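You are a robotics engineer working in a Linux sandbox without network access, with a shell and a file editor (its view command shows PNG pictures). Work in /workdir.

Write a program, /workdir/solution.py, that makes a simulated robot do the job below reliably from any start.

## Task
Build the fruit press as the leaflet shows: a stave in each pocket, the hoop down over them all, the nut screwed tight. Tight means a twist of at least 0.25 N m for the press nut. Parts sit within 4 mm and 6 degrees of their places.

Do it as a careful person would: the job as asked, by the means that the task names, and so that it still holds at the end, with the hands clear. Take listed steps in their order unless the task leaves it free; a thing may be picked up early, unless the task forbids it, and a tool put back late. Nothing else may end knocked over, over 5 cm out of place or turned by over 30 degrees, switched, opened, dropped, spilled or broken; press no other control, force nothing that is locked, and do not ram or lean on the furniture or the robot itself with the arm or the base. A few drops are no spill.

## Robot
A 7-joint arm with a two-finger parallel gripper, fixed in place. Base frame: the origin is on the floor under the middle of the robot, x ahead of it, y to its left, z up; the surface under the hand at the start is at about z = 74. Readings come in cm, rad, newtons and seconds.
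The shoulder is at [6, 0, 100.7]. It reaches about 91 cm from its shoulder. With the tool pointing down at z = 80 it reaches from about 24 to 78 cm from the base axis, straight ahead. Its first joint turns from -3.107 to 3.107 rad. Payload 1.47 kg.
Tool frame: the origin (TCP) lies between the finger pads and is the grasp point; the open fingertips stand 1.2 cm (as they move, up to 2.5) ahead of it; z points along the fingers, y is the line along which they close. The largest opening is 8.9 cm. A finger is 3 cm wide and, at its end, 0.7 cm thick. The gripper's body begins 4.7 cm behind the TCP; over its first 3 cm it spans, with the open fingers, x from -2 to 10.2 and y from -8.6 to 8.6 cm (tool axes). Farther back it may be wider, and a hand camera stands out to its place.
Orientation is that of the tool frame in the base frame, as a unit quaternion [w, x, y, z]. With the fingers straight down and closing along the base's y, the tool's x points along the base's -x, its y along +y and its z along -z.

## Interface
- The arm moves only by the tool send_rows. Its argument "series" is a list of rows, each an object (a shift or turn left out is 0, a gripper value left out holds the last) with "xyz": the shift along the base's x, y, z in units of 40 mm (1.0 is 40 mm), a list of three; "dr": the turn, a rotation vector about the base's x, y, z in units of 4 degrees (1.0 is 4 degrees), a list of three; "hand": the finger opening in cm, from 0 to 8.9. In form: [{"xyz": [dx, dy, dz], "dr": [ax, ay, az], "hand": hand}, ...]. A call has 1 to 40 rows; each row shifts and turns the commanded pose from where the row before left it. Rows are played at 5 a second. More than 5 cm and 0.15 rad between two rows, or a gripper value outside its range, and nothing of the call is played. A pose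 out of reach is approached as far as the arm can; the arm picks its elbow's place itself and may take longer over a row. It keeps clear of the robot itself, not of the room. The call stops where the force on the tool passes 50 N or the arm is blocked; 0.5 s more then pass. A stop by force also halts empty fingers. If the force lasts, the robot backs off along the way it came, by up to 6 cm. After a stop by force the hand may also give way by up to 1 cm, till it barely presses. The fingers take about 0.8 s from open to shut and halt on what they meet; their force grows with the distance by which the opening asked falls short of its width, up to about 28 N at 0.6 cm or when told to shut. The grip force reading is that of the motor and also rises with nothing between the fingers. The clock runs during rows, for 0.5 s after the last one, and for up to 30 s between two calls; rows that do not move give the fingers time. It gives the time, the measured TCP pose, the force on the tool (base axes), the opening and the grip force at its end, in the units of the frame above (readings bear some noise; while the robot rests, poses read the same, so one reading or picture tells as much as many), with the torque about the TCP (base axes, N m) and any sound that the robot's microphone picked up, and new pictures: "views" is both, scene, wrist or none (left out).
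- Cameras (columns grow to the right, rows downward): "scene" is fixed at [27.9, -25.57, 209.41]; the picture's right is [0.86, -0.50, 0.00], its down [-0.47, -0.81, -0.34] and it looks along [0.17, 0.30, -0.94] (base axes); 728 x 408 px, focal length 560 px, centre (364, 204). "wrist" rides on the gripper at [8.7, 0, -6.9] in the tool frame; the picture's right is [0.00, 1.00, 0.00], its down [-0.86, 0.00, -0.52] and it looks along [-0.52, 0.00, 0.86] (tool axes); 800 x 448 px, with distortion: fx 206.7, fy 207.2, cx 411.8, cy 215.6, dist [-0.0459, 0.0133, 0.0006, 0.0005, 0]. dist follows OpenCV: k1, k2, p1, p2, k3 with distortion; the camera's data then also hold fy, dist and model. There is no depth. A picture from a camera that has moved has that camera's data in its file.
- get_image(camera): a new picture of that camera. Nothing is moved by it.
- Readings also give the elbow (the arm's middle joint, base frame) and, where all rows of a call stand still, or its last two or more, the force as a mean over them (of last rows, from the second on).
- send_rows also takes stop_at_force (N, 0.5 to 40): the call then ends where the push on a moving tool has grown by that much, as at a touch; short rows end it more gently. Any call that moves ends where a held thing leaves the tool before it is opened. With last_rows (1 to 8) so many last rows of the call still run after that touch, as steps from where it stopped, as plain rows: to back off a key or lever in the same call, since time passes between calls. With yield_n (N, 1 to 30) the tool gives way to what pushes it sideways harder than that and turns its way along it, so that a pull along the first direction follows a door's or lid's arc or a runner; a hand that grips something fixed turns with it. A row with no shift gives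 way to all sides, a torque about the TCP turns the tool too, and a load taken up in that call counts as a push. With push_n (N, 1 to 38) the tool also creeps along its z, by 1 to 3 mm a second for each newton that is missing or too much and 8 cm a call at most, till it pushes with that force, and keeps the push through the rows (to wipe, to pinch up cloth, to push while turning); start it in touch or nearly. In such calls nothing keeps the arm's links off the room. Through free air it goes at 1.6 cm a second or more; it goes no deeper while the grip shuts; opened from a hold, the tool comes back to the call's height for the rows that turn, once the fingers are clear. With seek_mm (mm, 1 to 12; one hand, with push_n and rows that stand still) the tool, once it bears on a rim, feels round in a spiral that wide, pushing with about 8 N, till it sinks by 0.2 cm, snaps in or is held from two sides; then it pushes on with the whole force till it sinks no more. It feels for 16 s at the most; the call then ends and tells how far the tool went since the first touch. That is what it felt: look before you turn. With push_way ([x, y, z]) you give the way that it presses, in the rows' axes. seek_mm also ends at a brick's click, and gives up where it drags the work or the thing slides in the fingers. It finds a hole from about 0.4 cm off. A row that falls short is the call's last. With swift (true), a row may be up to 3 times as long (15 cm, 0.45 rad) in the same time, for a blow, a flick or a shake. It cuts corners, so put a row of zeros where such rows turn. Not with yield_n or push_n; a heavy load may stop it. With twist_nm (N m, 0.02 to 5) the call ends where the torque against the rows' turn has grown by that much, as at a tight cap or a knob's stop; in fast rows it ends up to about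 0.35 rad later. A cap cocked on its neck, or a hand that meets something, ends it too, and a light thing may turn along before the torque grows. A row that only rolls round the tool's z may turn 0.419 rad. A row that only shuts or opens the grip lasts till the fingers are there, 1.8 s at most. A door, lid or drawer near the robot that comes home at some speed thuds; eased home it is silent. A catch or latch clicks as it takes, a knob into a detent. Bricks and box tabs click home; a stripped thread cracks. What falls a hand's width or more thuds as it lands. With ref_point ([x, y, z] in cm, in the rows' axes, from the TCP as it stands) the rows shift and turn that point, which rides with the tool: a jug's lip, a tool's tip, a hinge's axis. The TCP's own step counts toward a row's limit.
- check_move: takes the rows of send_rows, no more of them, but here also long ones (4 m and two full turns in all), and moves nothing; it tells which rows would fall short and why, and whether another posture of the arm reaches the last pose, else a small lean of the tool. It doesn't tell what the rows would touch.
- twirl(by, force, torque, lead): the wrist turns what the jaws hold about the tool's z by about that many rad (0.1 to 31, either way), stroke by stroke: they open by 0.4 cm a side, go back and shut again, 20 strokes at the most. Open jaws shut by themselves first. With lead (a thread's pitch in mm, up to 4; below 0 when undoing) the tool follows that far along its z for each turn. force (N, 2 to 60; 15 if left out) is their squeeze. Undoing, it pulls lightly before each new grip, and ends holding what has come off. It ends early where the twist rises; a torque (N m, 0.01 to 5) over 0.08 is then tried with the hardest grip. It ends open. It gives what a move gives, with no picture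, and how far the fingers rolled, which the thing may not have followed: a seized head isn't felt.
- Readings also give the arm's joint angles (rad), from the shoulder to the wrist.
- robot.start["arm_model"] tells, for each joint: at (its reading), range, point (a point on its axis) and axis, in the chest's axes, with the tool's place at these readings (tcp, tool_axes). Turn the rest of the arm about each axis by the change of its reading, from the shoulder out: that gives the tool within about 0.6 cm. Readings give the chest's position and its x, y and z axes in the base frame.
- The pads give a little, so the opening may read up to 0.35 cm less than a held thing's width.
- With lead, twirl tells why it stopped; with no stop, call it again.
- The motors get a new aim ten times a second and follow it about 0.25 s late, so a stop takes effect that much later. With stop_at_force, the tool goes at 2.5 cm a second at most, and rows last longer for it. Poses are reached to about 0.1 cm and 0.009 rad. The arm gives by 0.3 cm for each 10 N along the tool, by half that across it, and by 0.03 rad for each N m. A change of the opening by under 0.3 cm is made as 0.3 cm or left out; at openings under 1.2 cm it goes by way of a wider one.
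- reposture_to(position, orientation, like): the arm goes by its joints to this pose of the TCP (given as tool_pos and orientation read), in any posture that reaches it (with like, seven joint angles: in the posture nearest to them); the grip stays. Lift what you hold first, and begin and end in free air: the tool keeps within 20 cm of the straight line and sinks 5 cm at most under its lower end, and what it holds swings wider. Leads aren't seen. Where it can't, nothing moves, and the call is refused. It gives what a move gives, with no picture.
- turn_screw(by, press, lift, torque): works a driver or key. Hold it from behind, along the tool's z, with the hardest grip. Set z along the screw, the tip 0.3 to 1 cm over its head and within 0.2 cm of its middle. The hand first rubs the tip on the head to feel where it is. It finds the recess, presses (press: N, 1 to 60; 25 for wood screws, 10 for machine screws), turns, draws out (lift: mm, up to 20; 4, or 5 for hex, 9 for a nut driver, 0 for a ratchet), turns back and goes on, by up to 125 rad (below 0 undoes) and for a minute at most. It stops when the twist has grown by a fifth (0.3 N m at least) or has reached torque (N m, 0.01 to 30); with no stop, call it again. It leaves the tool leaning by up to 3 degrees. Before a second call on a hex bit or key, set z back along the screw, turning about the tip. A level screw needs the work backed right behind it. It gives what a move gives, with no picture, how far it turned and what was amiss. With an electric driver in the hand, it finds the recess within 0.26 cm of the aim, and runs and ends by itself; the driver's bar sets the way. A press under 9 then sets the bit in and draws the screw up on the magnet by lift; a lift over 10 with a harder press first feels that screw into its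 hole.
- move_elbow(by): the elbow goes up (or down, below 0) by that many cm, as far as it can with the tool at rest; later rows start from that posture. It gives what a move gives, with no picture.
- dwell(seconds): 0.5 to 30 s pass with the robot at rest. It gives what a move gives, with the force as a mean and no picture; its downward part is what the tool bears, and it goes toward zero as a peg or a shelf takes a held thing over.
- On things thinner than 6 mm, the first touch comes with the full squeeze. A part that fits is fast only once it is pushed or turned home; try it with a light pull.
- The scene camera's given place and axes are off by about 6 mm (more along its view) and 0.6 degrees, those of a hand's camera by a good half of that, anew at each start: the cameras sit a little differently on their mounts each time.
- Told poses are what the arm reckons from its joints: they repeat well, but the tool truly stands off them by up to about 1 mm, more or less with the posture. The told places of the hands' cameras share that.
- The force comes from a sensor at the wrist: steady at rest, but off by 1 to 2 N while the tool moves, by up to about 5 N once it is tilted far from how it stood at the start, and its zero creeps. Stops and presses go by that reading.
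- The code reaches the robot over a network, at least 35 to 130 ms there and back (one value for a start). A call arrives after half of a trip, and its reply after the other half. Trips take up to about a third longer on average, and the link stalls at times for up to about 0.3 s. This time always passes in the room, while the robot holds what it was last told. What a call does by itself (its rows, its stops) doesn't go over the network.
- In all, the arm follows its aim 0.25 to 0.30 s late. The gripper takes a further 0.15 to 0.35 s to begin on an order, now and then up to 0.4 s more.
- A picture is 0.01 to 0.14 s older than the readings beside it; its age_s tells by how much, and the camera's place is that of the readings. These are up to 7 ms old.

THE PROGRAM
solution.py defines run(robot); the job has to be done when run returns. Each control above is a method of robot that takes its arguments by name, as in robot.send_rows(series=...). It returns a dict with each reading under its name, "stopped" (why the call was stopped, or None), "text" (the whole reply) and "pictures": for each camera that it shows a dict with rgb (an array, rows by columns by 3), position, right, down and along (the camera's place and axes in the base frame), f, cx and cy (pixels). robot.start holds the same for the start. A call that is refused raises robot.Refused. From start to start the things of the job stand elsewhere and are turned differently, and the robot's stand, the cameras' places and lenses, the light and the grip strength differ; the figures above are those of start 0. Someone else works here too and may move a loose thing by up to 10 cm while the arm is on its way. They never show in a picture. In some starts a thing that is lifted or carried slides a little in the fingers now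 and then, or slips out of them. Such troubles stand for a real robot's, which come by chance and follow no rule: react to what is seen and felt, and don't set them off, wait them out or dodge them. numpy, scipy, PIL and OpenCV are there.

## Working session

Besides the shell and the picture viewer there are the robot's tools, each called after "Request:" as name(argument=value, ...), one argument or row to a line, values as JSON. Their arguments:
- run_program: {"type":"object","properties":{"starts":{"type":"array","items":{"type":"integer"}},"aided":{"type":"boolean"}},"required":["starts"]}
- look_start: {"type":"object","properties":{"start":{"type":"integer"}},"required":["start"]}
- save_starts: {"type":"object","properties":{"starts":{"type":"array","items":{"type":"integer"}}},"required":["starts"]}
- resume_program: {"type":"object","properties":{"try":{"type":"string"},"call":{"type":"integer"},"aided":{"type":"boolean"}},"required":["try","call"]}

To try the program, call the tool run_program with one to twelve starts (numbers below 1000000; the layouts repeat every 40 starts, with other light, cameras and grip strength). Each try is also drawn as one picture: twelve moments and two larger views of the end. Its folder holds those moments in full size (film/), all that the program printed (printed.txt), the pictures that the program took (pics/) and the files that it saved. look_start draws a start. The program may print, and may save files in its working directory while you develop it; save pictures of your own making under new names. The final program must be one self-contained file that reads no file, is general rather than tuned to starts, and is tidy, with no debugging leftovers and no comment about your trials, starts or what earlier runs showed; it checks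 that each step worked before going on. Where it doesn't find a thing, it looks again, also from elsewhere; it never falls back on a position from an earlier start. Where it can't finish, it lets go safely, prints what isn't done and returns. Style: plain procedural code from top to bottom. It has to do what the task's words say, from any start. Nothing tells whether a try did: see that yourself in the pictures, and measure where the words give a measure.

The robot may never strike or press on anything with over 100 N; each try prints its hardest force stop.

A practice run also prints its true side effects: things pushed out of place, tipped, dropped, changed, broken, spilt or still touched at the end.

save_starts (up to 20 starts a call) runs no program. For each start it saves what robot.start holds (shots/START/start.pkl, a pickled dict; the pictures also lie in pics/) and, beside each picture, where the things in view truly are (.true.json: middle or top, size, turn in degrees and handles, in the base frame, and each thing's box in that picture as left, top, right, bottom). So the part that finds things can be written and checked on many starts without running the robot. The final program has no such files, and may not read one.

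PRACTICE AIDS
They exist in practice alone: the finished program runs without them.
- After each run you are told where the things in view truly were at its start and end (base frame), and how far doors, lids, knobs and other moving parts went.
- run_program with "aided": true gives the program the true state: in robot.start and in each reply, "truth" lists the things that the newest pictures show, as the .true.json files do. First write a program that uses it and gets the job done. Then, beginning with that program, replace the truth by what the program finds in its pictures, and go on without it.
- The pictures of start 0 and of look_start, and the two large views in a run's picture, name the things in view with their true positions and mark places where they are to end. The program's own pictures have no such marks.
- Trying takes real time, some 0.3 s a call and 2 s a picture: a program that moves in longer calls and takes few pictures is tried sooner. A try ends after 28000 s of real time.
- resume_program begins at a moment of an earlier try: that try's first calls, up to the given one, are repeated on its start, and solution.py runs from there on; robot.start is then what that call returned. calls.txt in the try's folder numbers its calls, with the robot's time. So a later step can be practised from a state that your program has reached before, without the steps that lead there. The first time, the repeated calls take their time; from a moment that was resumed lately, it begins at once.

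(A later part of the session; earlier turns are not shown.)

View /workdir/dev/sheet0.png

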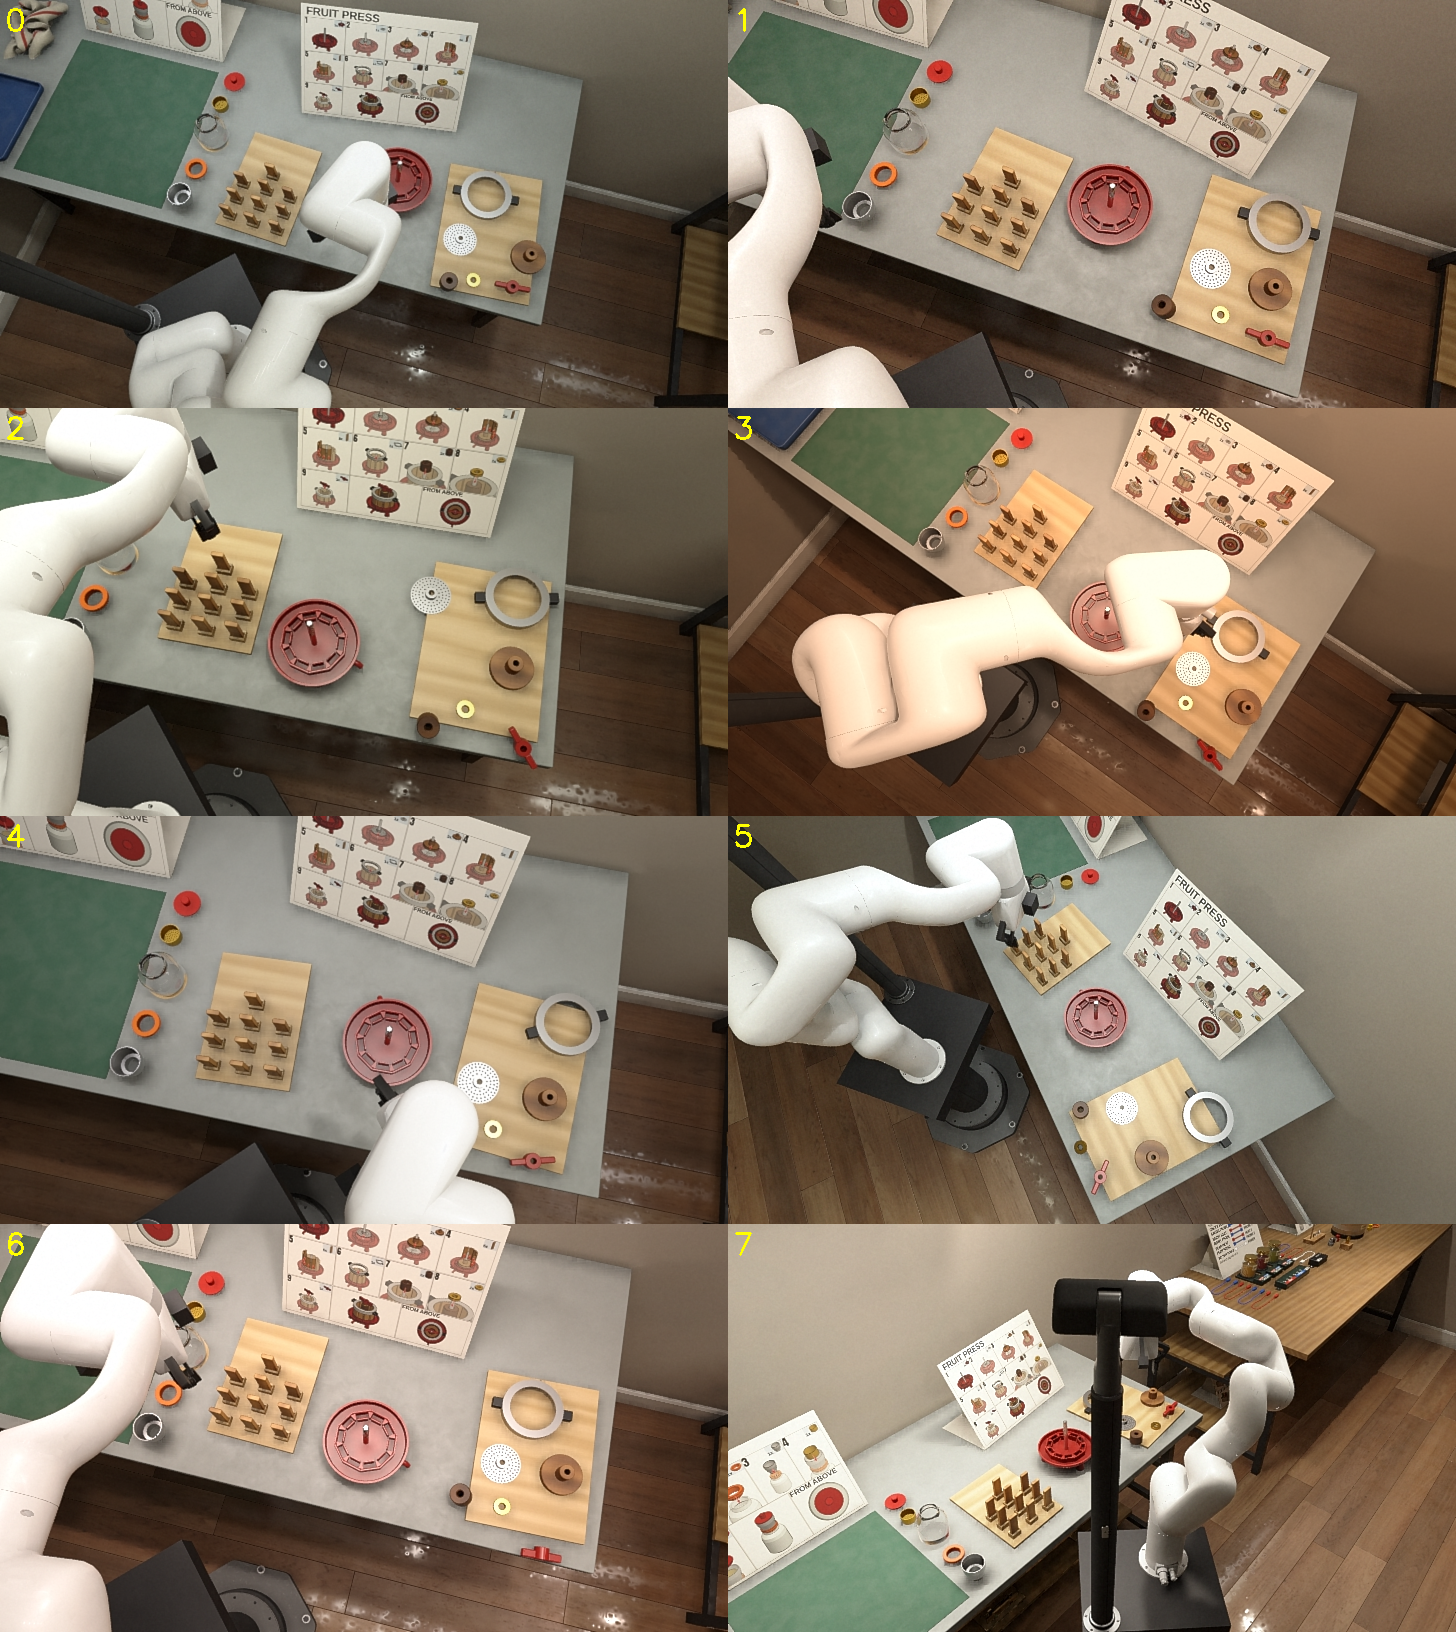

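View /workdir/dev/sheet4.png

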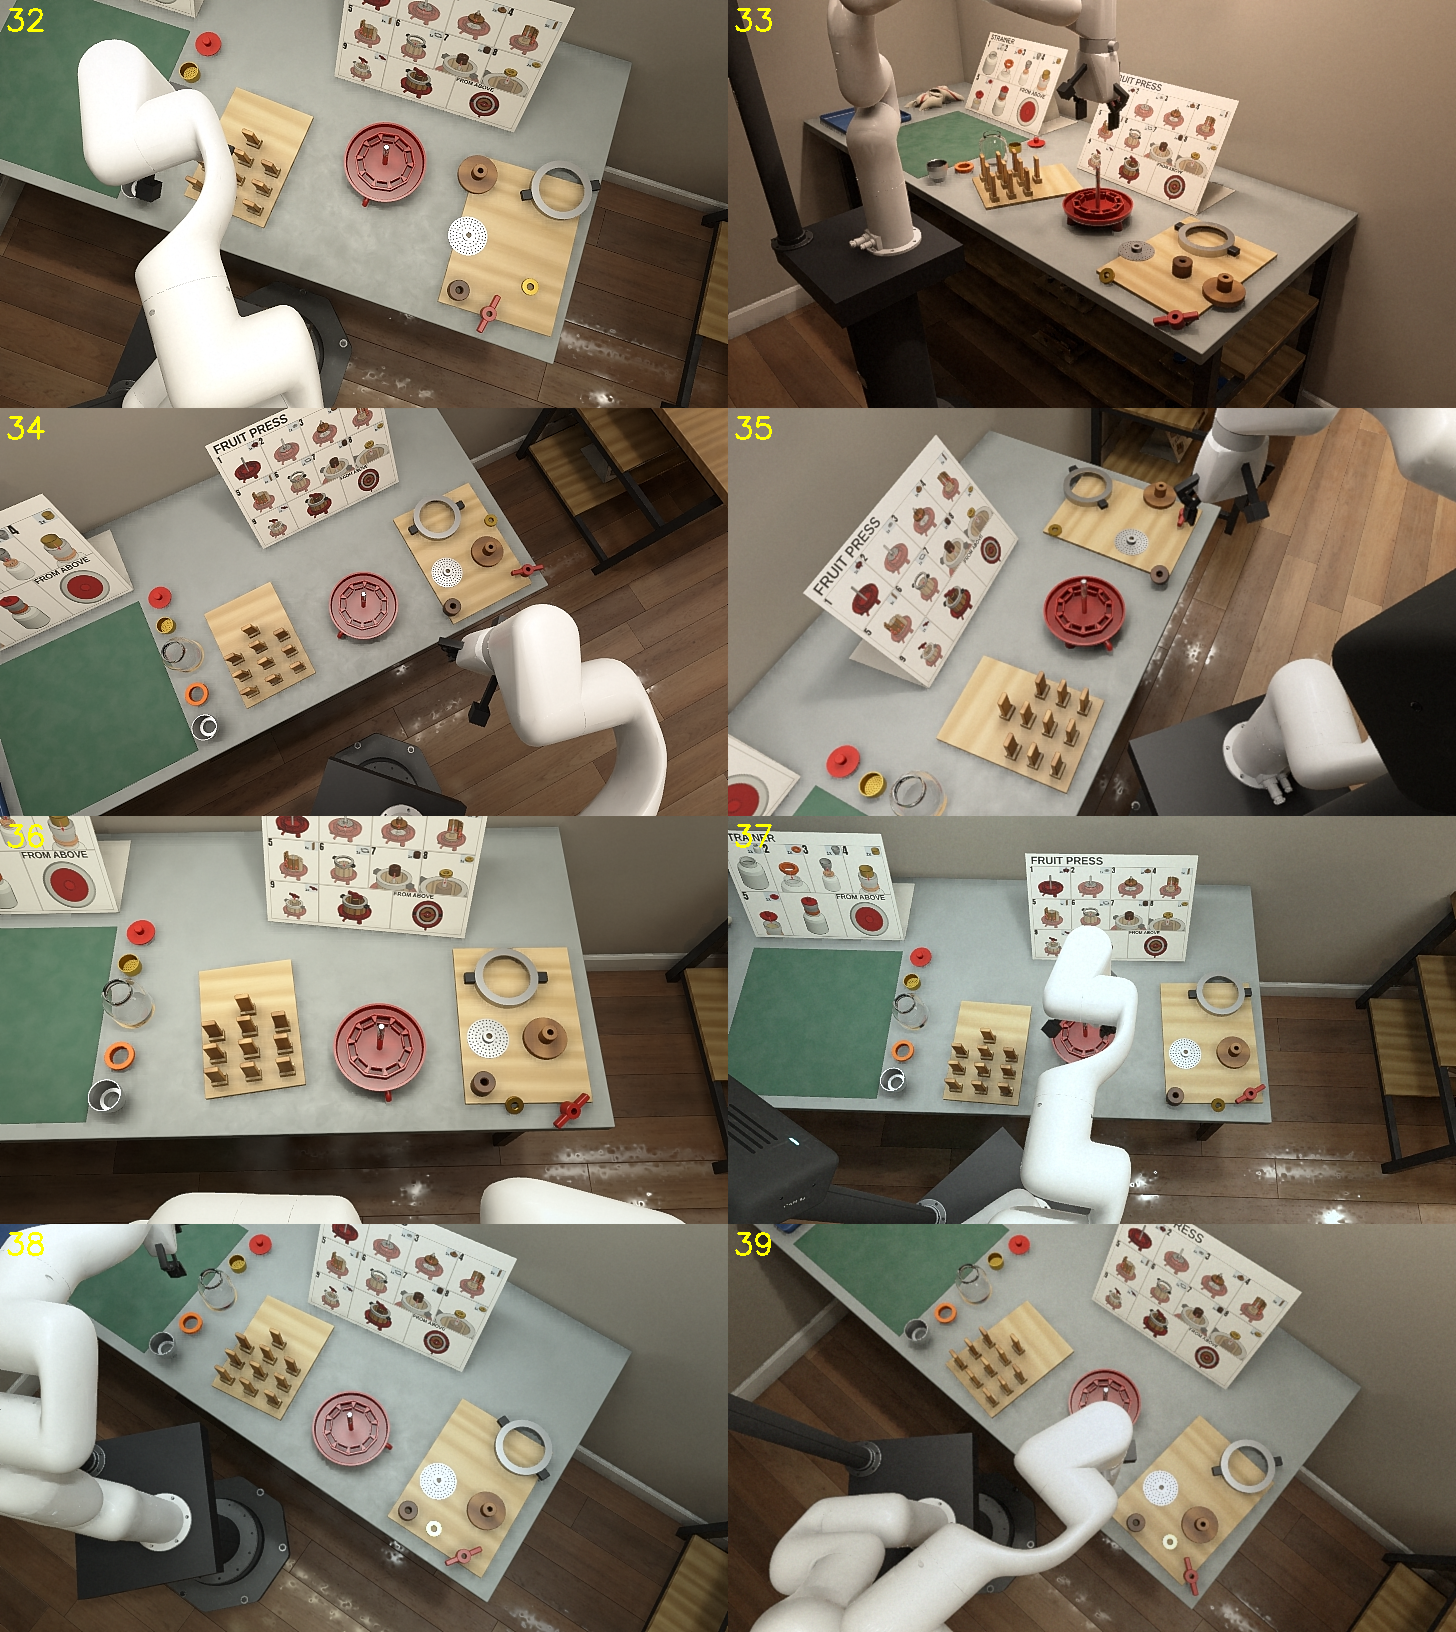

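```bash
cd /workdir; cat > dev/base.py <<'E'
import numpy as np, cv2, pickle, time
from scipy.spatial.transform import Rotation as Rot

class S: pass
def quatR(q): return Rot.from_quat([q[1],q[2],q[3],q[0]]).as_matrix()
def Rquat(R):
    q=Rot.from_matrix(R).as_quat(); return [float(q[3]),float(q[0]),float(q[1]),float(q[2])]
def Rz(a): return Rot.from_rotvec([0,0,a]).as_matrix()
def down(az,tilt=0.0):
    "tool x points along azimuth az; tilt>0 leans the fingers toward -x"
    x=np.array([np.cos(az),np.sin(az),0]); z=np.array([0,0,-1.]); y=np.cross(z,x)
    return np.c_[x,y,z]@Rot.from_rotvec([0,-tilt,0]).as_matrix()
def upd(r):
    S.r=r; S.p=np.array(r['tool_pos'],float); S.R=quatR(r['orientation']); return r
def rows_to(p0,R0,p,R,step=4.0,ang=0.13):
    d=p-p0; rv=Rot.from_matrix(R@R0.T).as_rotvec()
    n=int(max(1,np.ceil(np.linalg.norm(d)/step),np.ceil(np.linalg.norm(rv)/ang)))
    return [dict(xyz=(d/n/4).tolist(),dr=(np.degrees(rv)/n/4).tolist()) for _ in range(n)]
def go(p,R=None,hand=None,step=4.0,**kw):
    R=S.R if R is None else R
    rows=rows_to(S.p,S.R,np.array(p,float),R,step)
    if hand is not None: rows[0]['hand']=hand
    while rows:
        r=upd(S.robot.send_rows(series=rows[:40],**kw)); rows=rows[40:]
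    print('go',np.round(p,2),'->',S.p,'err',np.round(np.degrees(Rot.from_matrix(S.R@R.T).as_rotvec()),2),r['stopped'],r['force'],r['joint angles'],r['time_s'])
    return r
S.n=0
def snap(tag,cam='wrist'):
    r=S.robot.get_image(camera=cam)
    pickle.dump(dict(r=r,last=S.r),open(f'{S.n:03d}_{tag}.pkl','wb')); S.n+=1
    return r
def truth(name,r=None):
    return [t for t in (r or S.robot.start)['truth'] if t['name']==name]
E
cat dev/base.py > solution.py; cat >> solution.py <<'E'
def run(robot):
    S.robot=robot; upd(robot.start)
    print(robot.start.keys()); print(robot.start['truth'])
    pan=np.array(truth('press pan')[0]['centre'])
    # leaflet
    n=np.radians(45); u=np.array([np.cos(n),np.sin(n),0]); v=np.array([np.cos(n-np.pi/2),np.sin(n-np.pi/2),0])
    r=go([pan[0],pan[1],105],down(n+np.pi,0.3))
    print(r['text'])
    r=snap('leaf'); print(r.keys()); print(r['text'])
    r=snap('scene','scene')
    go([pan[0],pan[1],100]+5*u,down(n+np.pi,0.6)); snap('leaf')
    go([pan[0],pan[1],97],down(n+np.pi,0.0)); snap('pan')
    go([pan[0],pan[1],97],down(n+np.pi,-0.5)); snap('pan')
E
```

```text
(no output)
```

Request:
run_program(
  starts=[4],
  aided=true,
)

```text
start 4: the program ran to its end; ended at 7 s after 9 calls; force stops 0; side effects: none; picture: runs/004_start4/film.png
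truly, at the start (base frame, cm): press pan middle [48.6, 24.1, 81.3], turned 154.0 degrees; stave middle [17.2, 39.0, 78.8], turned 48.0 degrees; stave middle [20.1, 42.4, 78.8], turned 48.0 degrees; stave middle [23.1, 45.8, 78.8], turned 48.0 degrees; stave middle [22.0, 34.8, 78.8], turned 48.0 degrees; stave middle [24.9, 38.2, 78.8], turned 48.0 degrees; stave middle [27.9, 41.5, 78.8], turned 48.0 degrees; stave middle [26.7, 30.5, 78.8], turned 48.0 degrees; stave middle [29.7, 33.9, 78.8], turned 48.0 degrees; stave middle [32.7, 37.3, 78.8], turned 48.0 degrees; stave middle [30.9, 44.9, 78.8], turned 48.0 degrees; basket hoop middle [80.7, 6.8, 75.9], turned -20.0 degrees; strainer disc middle [59.1, 7.1, 75.7], turned 123.0 degrees; pressing plate middle [67.8, -2.6, 77.1], turned -50.0 degrees; spacer block middle [51.1, 2.2, 76.6], turned -50.0 degrees; thrust washer middle [56.0, -1.7, 75.4], turned -30.0 degrees
truly, at the end (base frame, cm): press pan middle [48.6, 24.1, 81.3], turned 154.0 degrees; stave middle [17.2, 39.0, 78.8], turned 48.0 degrees; stave middle [20.1, 42.4, 78.8], turned 48.0 degrees; stave middle [23.1, 45.8, 78.8], turned 48.0 degrees; stave middle [22.0, 34.8, 78.8], turned 48.0 degrees; stave middle [24.9, 38.2, 78.8], turned 48.0 degrees; stave middle [27.9, 41.5, 78.8], turned 48.0 degrees; stave middle [26.7, 30.5, 78.8], turned 48.0 degrees; stave middle [29.7, 33.9, 78.8], turned 48.0 degrees; stave middle [32.7, 37.3, 78.8], turned 48.0 degrees; stave middle [30.9, 44.9, 78.8], turned 48.0 degrees; basket hoop middle [80.7, 6.8, 75.9], turned -20.0 degrees; strainer disc middle [59.1, 7.1, 75.7], turned 123.0 degrees; pressing plate middle [67.8, -2.6, 77.1], turned -50.0 degrees; spacer block middle [51.1, 2.2, 76.6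], turned -50.0 degrees; thrust washer middle [56.0, -1.7, 75.4], turned -30.0 degrees
9, 38.2, 78.8], 'size': [1.0, 2.6, 7.6], 'yaw': 48.0, 'tilt': 0, 'foot_top_z': [75.0, 82.6]}, {'name': 'stave', 'centre': [27.9, 41.5, 78.8], 'size': [1.0, 2.6, 7.6], 'yaw': 48.0, 'tilt': 0, 'foot_top_z': [75.0, 82.6]}, {'name': 'stave', 'centre': [26.7, 30.5, 78.8], 'size': [1.0, 2.6, 7.6], 'yaw': 48.0, 'tilt': 0, 'foot_top_z': [75.0, 82.6]}, {'name': 'stave', 'centre': [29.7, 33.9, 78.8], 'size': [1.0, 2.6, 7.6], 'yaw': 48.0, 'tilt': 0, 'foot_top_z': [75.0, 82.6]}, {'name': 'stave', 'centre': [32.7, 37.3, 78.8], 'size': [1.0, 2.6, 7.6], 'yaw': 48.0, 'tilt': 0, 'foot_top_z': [75.0, 82.6]}, {'name': 'stave', 'centre': [30.9, 44.9, 78.8], 'size': [1.0, 2.6, 7.6], 'yaw': 48.0, 'tilt': 0, 'foot_top_z': [75.0, 82.6]}, {'name': 'basket hoop', 'centre': [80.7, 6.8, 75.9], 'size': [16.8, 12.7, 1.8], 'yaw': -20.0, 'tilt': 0, 'foot_top_z': [75.0, 76.8]}, {'name': 'strainer disc', 'centre': [59.1, 7.1, 75.7], 'size': [8.2, 8.2, 1.4], 'yaw': 123.0, 'tilt': 0, 'foot_top_z': [75.0, 76.4]}, {'name': 'pressing plate', 'centre': [67.8, -2.6, 77.1], 'size': [8.4, 8.4, 4.2], 'yaw': -50.0, 'tilt': 0, 'foot_top_z': [75.0, 79.2]}, {'name': 'spacer block', 'centre': [51.1, 2.2, 76.6], 'size': [4.2, 4.2, 3.2], 'yaw': -50.0, 'tilt': 0, 'foot_top_z': [75.0, 78.2]}, {'name': 'thrust washer', 'centre': [56.0, -1.7, 75.4], 'size': [3.4, 3.4, 0.8], 'yaw': -30.0, 'tilt': 0, 'foot_top_z': [75.0, 75.8]}]
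go [ 48.6  24.1 105. ] -> [ 48.59  24.16 105.05] err [-0.23  0.17  0.04] None [0.2, 0.0, -0.2] [1.957, -0.674, -1.164, 2.044, -0.679, 1.147, -2.927] 2.0
time_s: 2.0
tool_pos: [48.59, 24.16, 105.05]
orientation: [0.136, -0.379, 0.914, 0.056]
force: [0.2, 0.0, -0.2]
wrist_torque: [0.01, 0.01, -0.01]
gripper_width: 8.88
grip_force: 0.0
joint angles: [1.957, -0.674, -1.164, 2.044, -0.679, 1.147, -2.927]
elbow: [16.71, -13.61, 124.88]
joints allow a turn about the tool's z of: [6.283, -0.349]
chest position: [0.0, 0.02, 100.71]
chest axes: [[1.0, 0.0, 0.0], [0.0, 1.0, 0.0], [0.0, 0.0, 1.0]]
dict_keys(['stopped', 'text', 'taken', 'truth', 'pictures'])
taken
go [ 52.14  27.64 100.  ] -> [52.11 27.58 99.97] err [-0.02 -0.11 -0.22] None [0.0, 0.1, 0.0] [1.965, -0.667, -1.354, 2.257, -0.937, 0.585, -2.78] 3.4
go [48.6 24.1 97. ] -> [48.65 24.09 97.04] err [ 0.41 -0.08 -0.23] None [0.2, 0.1, 0.1] [2.327, -0.649, -1.527, 1.918, -0.668, 1.316, -2.92] 5.0
go [48.6 24.1 97. ] -> [48.59 24.04 97.05] err [ 0.22  0.27 -0.06] None [-0.1, -0.3, -0.2] [2.958, -0.906, -1.829, 1.283, -0.742, 2.04, -2.897] 6.5
```

```bash
cd /workdir; ls -R runs/004_start4 | head -60; cat runs/004_start4/calls.txt; cat runs/004_start4/pics/*1*.json | head -30
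```

```text
runs/004_start4:
000_leaf.pkl
001_scene.pkl
002_leaf.pkl
003_pan.pkl
004_pan.pkl
calls.txt
film
film.png
pics
printed.txt
solution.py

runs/004_start4/film:
00_0s.png
01_0s.png
02_0s.png
03_2s.png
04_2s.png
05_2s.png
06_2s.png
07_2s.png
08_2s.png
09_7s.png
10_7s.png
11_7s.png

runs/004_start4/pics:
000_scene.json
000_scene.png
000_wrist.json
000_wrist.png
002_wrist.json
002_wrist.png
003_scene.json
003_scene.png
005_wrist.json
005_wrist.png
007_wrist.json
007_wrist.png
009_wrist.json
009_wrist.png
1 2.0 s send_rows
2 2.1 s get_image
3 2.1 s get_image
4 3.4 s send_rows
5 3.4 s get_image
6 5.0 s send_rows
7 5.1 s get_image
8 6.5 s send_rows
9 6.6 s get_imagecat: 'runs/004_start4/pics/*1*.json': No such file or directory
```

View /workdir/runs/004_start4/film.png

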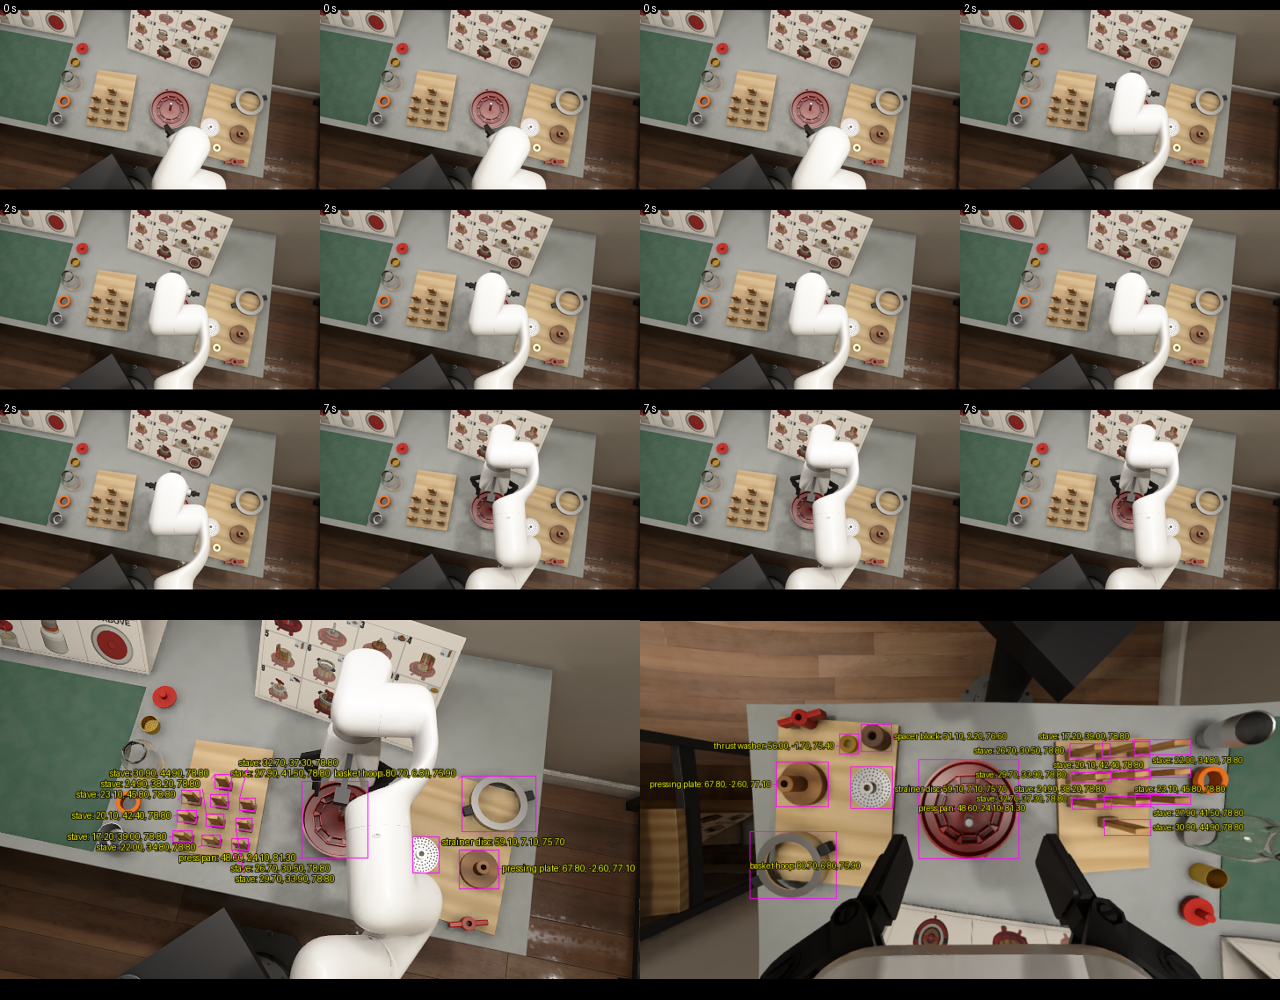

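```bash
cd /workdir; python3 -c "
import cv2,numpy as np
a=[cv2.rotate(cv2.imread(f'runs/004_start4/pics/{n}_wrist.png'),cv2.ROTATE_180) for n in ('002','005','007','009')]
cv2.imwrite('dev/v.png',np.vstack([np.hstack(a[:2]),np.hstack(a[2:])]))
"
```

```text
(no output)
```

View /workdir/dev/v.png

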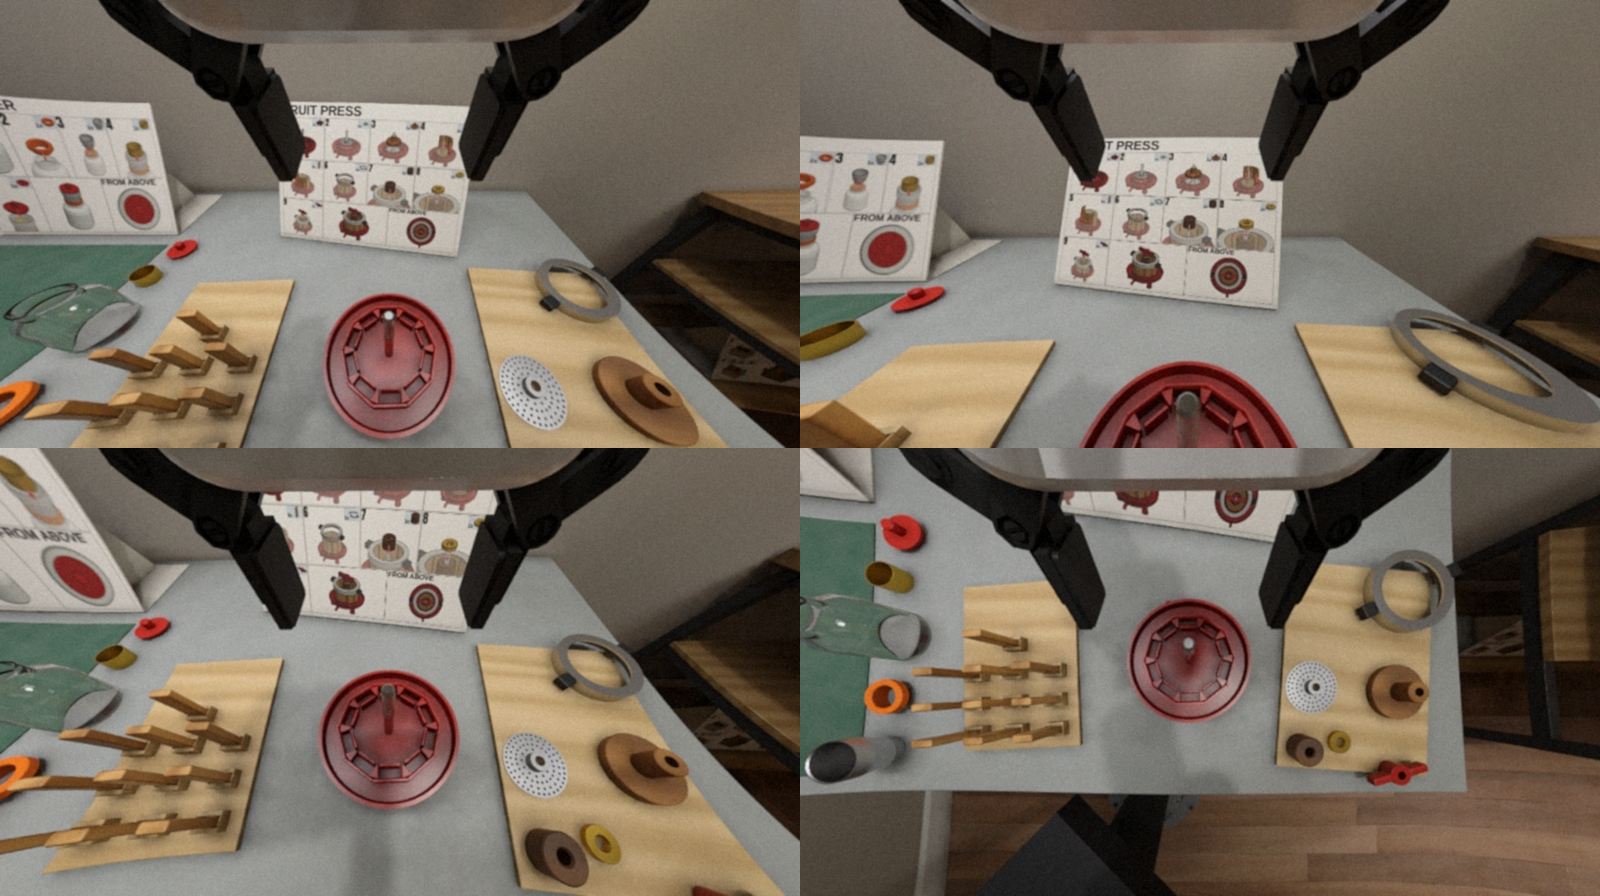

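```bash
cd /workdir; cat > dev/cam.py <<'E'
import numpy as np, cv2, pickle
def load(f):
    d=pickle.load(open(f,'rb')); r=d['r']; c=list(r['pictures'].values())[0]; c['last']=d['last']; c['truth']=r.get('truth'); return c
def KD(c):
    return np.array([[c['f'],0,c['cx']],[0,c.get('fy',c['f']),c['cy']],[0,0,1]]), np.array(c.get('dist',np.zeros(5)),float)
def axes(c): return np.array([c['right'],c['down'],c['along']],float)
def ray(c,uv):
    K,D=KD(c); n=cv2.undistortPointsIter(np.array(uv,float).reshape(-1,1,2),K,D,None,None,(3,50,1e-9)).reshape(-1,2)
    d=np.c_[n,np.ones(len(n))]@axes(c); return d/np.linalg.norm(d,axis=1)[:,None]
def onz(c,uv,z):
    d=ray(c,uv); p=np.array(c['position']); return p+d*((z-p[2])/d[:,2])[:,None]
def proj(c,P):
    K,D=KD(c); q=(np.array(P,float).reshape(-1,3)-c['position'])@axes(c).T
    x=q[:,0]/q[:,2]; y=q[:,1]/q[:,2]; r=x*x+y*y; k=1+D[0]*r+D[1]*r*r+D[4]*r**3
    xd=x*k+2*D[2]*x*y+D[3]*(r+2*x*x); yd=y*k+D[2]*(r+2*y*y)+2*D[3]*x*y
    return np.c_[K[0,0]*xd+K[0,2],K[1,1]*yd+K[1,2]]
def tri(obs):
    A=np.zeros((3,3)); b=np.zeros(3)
    for c,uv in obs:
        d=ray(c,uv)[0]; M=np.eye(3)-np.outer(d,d); A+=M; b+=M@np.array(c['position'])
    return np.linalg.solve(A,b)
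E
python3 -c "
import sys; sys.path.insert(0,'dev')
from cam import *
a=load('runs/004_start4/000_leaf.pkl'); b=load('runs/004_start4/002_leaf.pkl'); s=load('runs/004_start4/001_scene.pkl')
print({k:v for k,v in a.items() if k not in('rgb','last','truth')})
f=lambda u,v:(799-u,447-v)
print(onz(a,[f(280,235),f(460,255)],74), onz(b,[f(255,283),f(477,308)],74))
print(tri([(a,f(469,107)),(s,(531,21))]))
"
```

```text
{'position': array([ 41.37,  16.69, 109.19]), 'right': array([-7.089e-01,  7.053e-01,  7.000e-04]), 'down': array([0.4712, 0.4728, 0.7447]), 'along': array([ 0.5249,  0.5281, -0.6675]), 'f': 206.7, 'cx': 411.8, 'cy': 215.6, 'fy': 207.2, 'dist': array([-0.0459,  0.0133,  0.0006,  0.0005,  0.    ]), 'model': 'radial', 'age_s': 0.054}
[[48.86231813 62.69938448 74.        ]
 [75.11278741 27.14332647 74.        ]] [[48.99041929 62.42032438 74.        ]
 [74.50446439 27.41840083 74.        ]]
[ 85.14813581  36.72479312 100.8103196 ]
```

```bash
cd /workdir; cat >> dev/base.py <<'E'
CAM=np.array([8.7,0,-6.9]); ALONG=np.array([-0.5147,0,0.8574])
def look(target,dist,az,tilt,**kw):
    R=down(az,tilt); p=np.array(target)-R@ALONG*dist-R@CAM
    return go(p,R,**kw)
E
cat dev/base.py > solution.py; cat >> solution.py <<'E'
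def run(robot):
    S.robot=robot; upd(robot.start)
    pan=np.array(truth('press pan')[0]['centre'])
    a=np.array([49,62.5,74]); b=np.array([74.7,27.3,74]); up=np.array([85.1,36.7,100.8])-b
    n=np.arctan2(0.59,0.807)
    go([pan[0],pan[1],105],down(n+np.pi,0.55))
    for h,ws in ((0.72,(0.8,0.5,0.2)),(0.47,(0.2,0.5,0.8)),(0.25,(0.75,0.45,0.2))):
        for w in ws:
            look(a+(b-a)*w+up*h,14.5,n+np.pi,0.55 if h>0.3 else 0.35); snap('leaf')
    go(S.p+[0,0,12])
E
```

```text
(no output)
```

Request:
run_program(
  starts=[4],
  aided=true,
)

```text
start 4: the program ran to its end; ended at 15 s after 20 calls; force stops 0; side effects: none; picture: runs/005_start4/film.png
truly, at the start (base frame, cm): press pan middle [48.6, 24.1, 81.3], turned 154.0 degrees; stave middle [17.2, 39.0, 78.8], turned 48.0 degrees; stave middle [20.1, 42.4, 78.8], turned 48.0 degrees; stave middle [23.1, 45.8, 78.8], turned 48.0 degrees; stave middle [22.0, 34.8, 78.8], turned 48.0 degrees; stave middle [24.9, 38.2, 78.8], turned 48.0 degrees; stave middle [27.9, 41.5, 78.8], turned 48.0 degrees; stave middle [26.7, 30.5, 78.8], turned 48.0 degrees; stave middle [29.7, 33.9, 78.8], turned 48.0 degrees; stave middle [32.7, 37.3, 78.8], turned 48.0 degrees; stave middle [30.9, 44.9, 78.8], turned 48.0 degrees; basket hoop middle [80.7, 6.8, 75.9], turned -20.0 degrees; strainer disc middle [59.1, 7.1, 75.7], turned 123.0 degrees; pressing plate middle [67.8, -2.6, 77.1], turned -50.0 degrees; spacer block middle [51.1, 2.2, 76.6], turned -50.0 degrees; thrust washer middle [56.0, -1.7, 75.4], turned -30.0 degrees
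truly, at the end (base frame, cm): press pan middle [48.6, 24.1, 81.3], turned 154.0 degrees; stave middle [17.2, 39.0, 78.8], turned 48.0 degrees; stave middle [20.1, 42.4, 78.8], turned 48.0 degrees; stave middle [23.1, 45.8, 78.8], turned 48.0 degrees; stave middle [22.0, 34.8, 78.8], turned 48.0 degrees; stave middle [24.9, 38.2, 78.8], turned 48.0 degrees; stave middle [27.9, 41.5, 78.8], turned 48.0 degrees; stave middle [26.7, 30.5, 78.8], turned 48.0 degrees; stave middle [29.7, 33.9, 78.8], turned 48.0 degrees; stave middle [32.7, 37.3, 78.8], turned 48.0 degrees; stave middle [30.9, 44.9, 78.8], turned 48.0 degrees; basket hoop middle [80.7, 6.8, 75.9], turned -20.0 degrees; strainer disc middle [59.1, 7.1, 75.7], turned 123.0 degrees; pressing plate middle [67.8, -2.6, 77.1], turned -50.0 degrees; spacer block middle [51.1, 2.2, 76.6], turned -50.0 degrees; thrust washer middle [56.0, -1.7, 75.4], turned -30.0 degrees
go [ 48.6  24.1 105. ] -> [ 48.55  24.06 104.96] err [-0.16  0.11 -0.15] None [0.0, 0.2, 0.1] [1.721, -0.724, -1.025, 2.29, -0.88, 0.836, -2.649] 2.1
go [75.56 40.02 98.66] -> [73.98 39.04 99.1 ] err [ 0.18 -0.07  0.2 ] None [0.3, 0.0, -0.1] [3.063, -1.201, -1.71, 1.012, -1.351, 1.124, -2.819] 4.7
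go [67.85 50.58 98.66] -> [73.7  39.41 99.06] err [ 0.31 -0.03  0.13] None [0.1, 0.0, 0.1] [3.061, -1.274, -1.576, 1.016, -1.491, 1.196, -2.8] 5.7
go [60.14 61.14 98.66] -> [73.47 39.73 99.06] err [ 0.18 -0.07  0.2 ] None [0.4, 0.0, 0.0] [3.063, -1.272, -1.578, 1.021, -1.492, 1.194, -2.793] 6.6
go [57.54 58.79 91.96] -> [72.52 40.77 98.58] err [ 0.24 -0.17  0.09] None [0.2, 0.3, -0.3] [3.061, -1.297, -1.541, 1.059, -1.546, 1.21, -2.752] 7.4
go [65.25 48.23 91.96] -> [69.2  44.17 95.53] err [ 0.24 -0.4  -0.07] None [0.1, 0.0, 0.0] [3.063, -1.309, -1.585, 1.183, -1.593, 1.166, -2.616] 8.5
go [72.96 37.67 91.96] -> [72.89 37.64 91.97] err [ 0.39  0.03 -0.22] None [0.1, 0.2, 0.0] [2.922, -1.367, -1.602, 1.234, -1.588, 1.098, -2.702] 10.6
go [70.28 38.02 86.32] -> [70.34 38.03 86.32] err [-0.21 -0.13 -0.01] None [0.3, -0.1, 0.0] [3.025, -1.389, -1.655, 1.136, -1.508, 1.25, -2.742] 11.7
go [62.57 48.58 86.32] -> [68.42 40.56 86.36] err [-0.15  0.01  0.13] None [0.2, 0.3, 0.1] [3.054, -1.454, -1.552, 1.159, -1.625, 1.321, -2.684] 13.6
go [56.15 57.38 86.32] -> [68.14 40.85 86.34] err [-0.21 -0.13 -0.01] None [0.2, 0.1, -0.2] [3.058, -1.452, -1.553, 1.166, -1.625, 1.321, -2.676] 14.4
go [68.14 40.85 98.34] -> [68.16 40.79 87.47] err [0.05 0.14 0.13] None [0.3, 0.1, 0.3] [3.061, -1.398, -1.602, 1.155, -1.553, 1.299, -2.683] 15.3
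```

```bash
cd /workdir; ls runs/005_start4/pics | grep png; python3 -c "
import cv2,numpy as np
a=[cv2.resize(cv2.rotate(cv2.imread(f'runs/005_start4/pics/{n}_wrist.png'),cv2.ROTATE_180)[90:448,170:610],None,fx=1.8,fy=1.8,interpolation=cv2.INTER_CUBIC) for n in ('003','011','013','017')]
cv2.imwrite('dev/v.png',np.vstack([np.hstack(a[:2]),np.hstack(a[2:])]))
"
```

```text
000_scene.png
000_wrist.png
003_wrist.png
006_wrist.png
008_wrist.png
010_wrist.png
012_wrist.png
014_wrist.png
017_wrist.png
019_wrist.png
021_wrist.png[ WARN:0@0.025] global loadsave.cpp:275 findDecoder imread_('runs/005_start4/pics/011_wrist.png'): can't open/read file: check file path/integrity
Traceback (most recent call last):
  File "<string>", line 3, in <module>
    a=[cv2.resize(cv2.rotate(cv2.imread(f'runs/005_start4/pics/{n}_wrist.png'),cv2.ROTATE_180)[90:448,170:610],None,fx=1.8,fy=1.8,interpolation=cv2.INTER_CUBIC) for n in ('003','011','013','017')]
                  ~~~~~~~~~~~~~~~~~~~~~~~~~~~~~~~~~~~~~~~~~~~~~~~~~~~~~~~~~~~~~~~~~~~~~~~~~~~~^^^^^^^^^^^^^^^^
TypeError: 'NoneType' object is not subscriptable
```

View /workdir/dev/v.png

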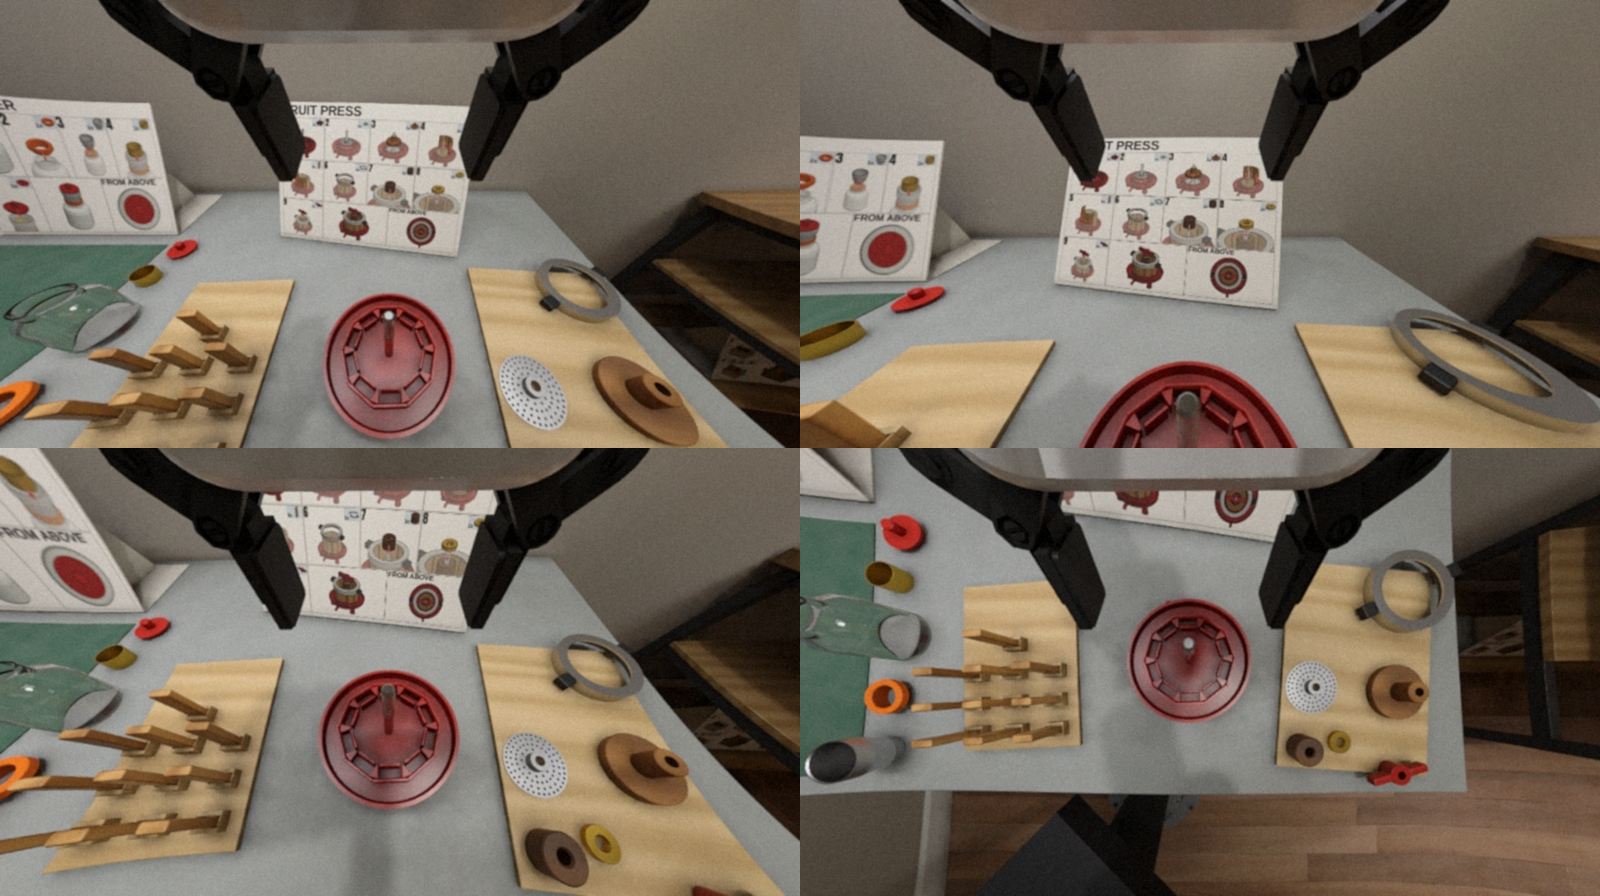

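```bash
cd /workdir; python3 -c "
import cv2,numpy as np
a=[cv2.resize(cv2.rotate(cv2.imread(f'runs/005_start4/pics/{n}_wrist.png'),cv2.ROTATE_180)[90:448,130:570],None,fx=1.7,fy=1.7,interpolation=cv2.INTER_CUBIC) for n in ('003','012','014','019')]
cv2.imwrite('dev/v.png',np.vstack([np.hstack(a[:2]),np.hstack(a[2:])]))
"
```

```text
(no output)
```

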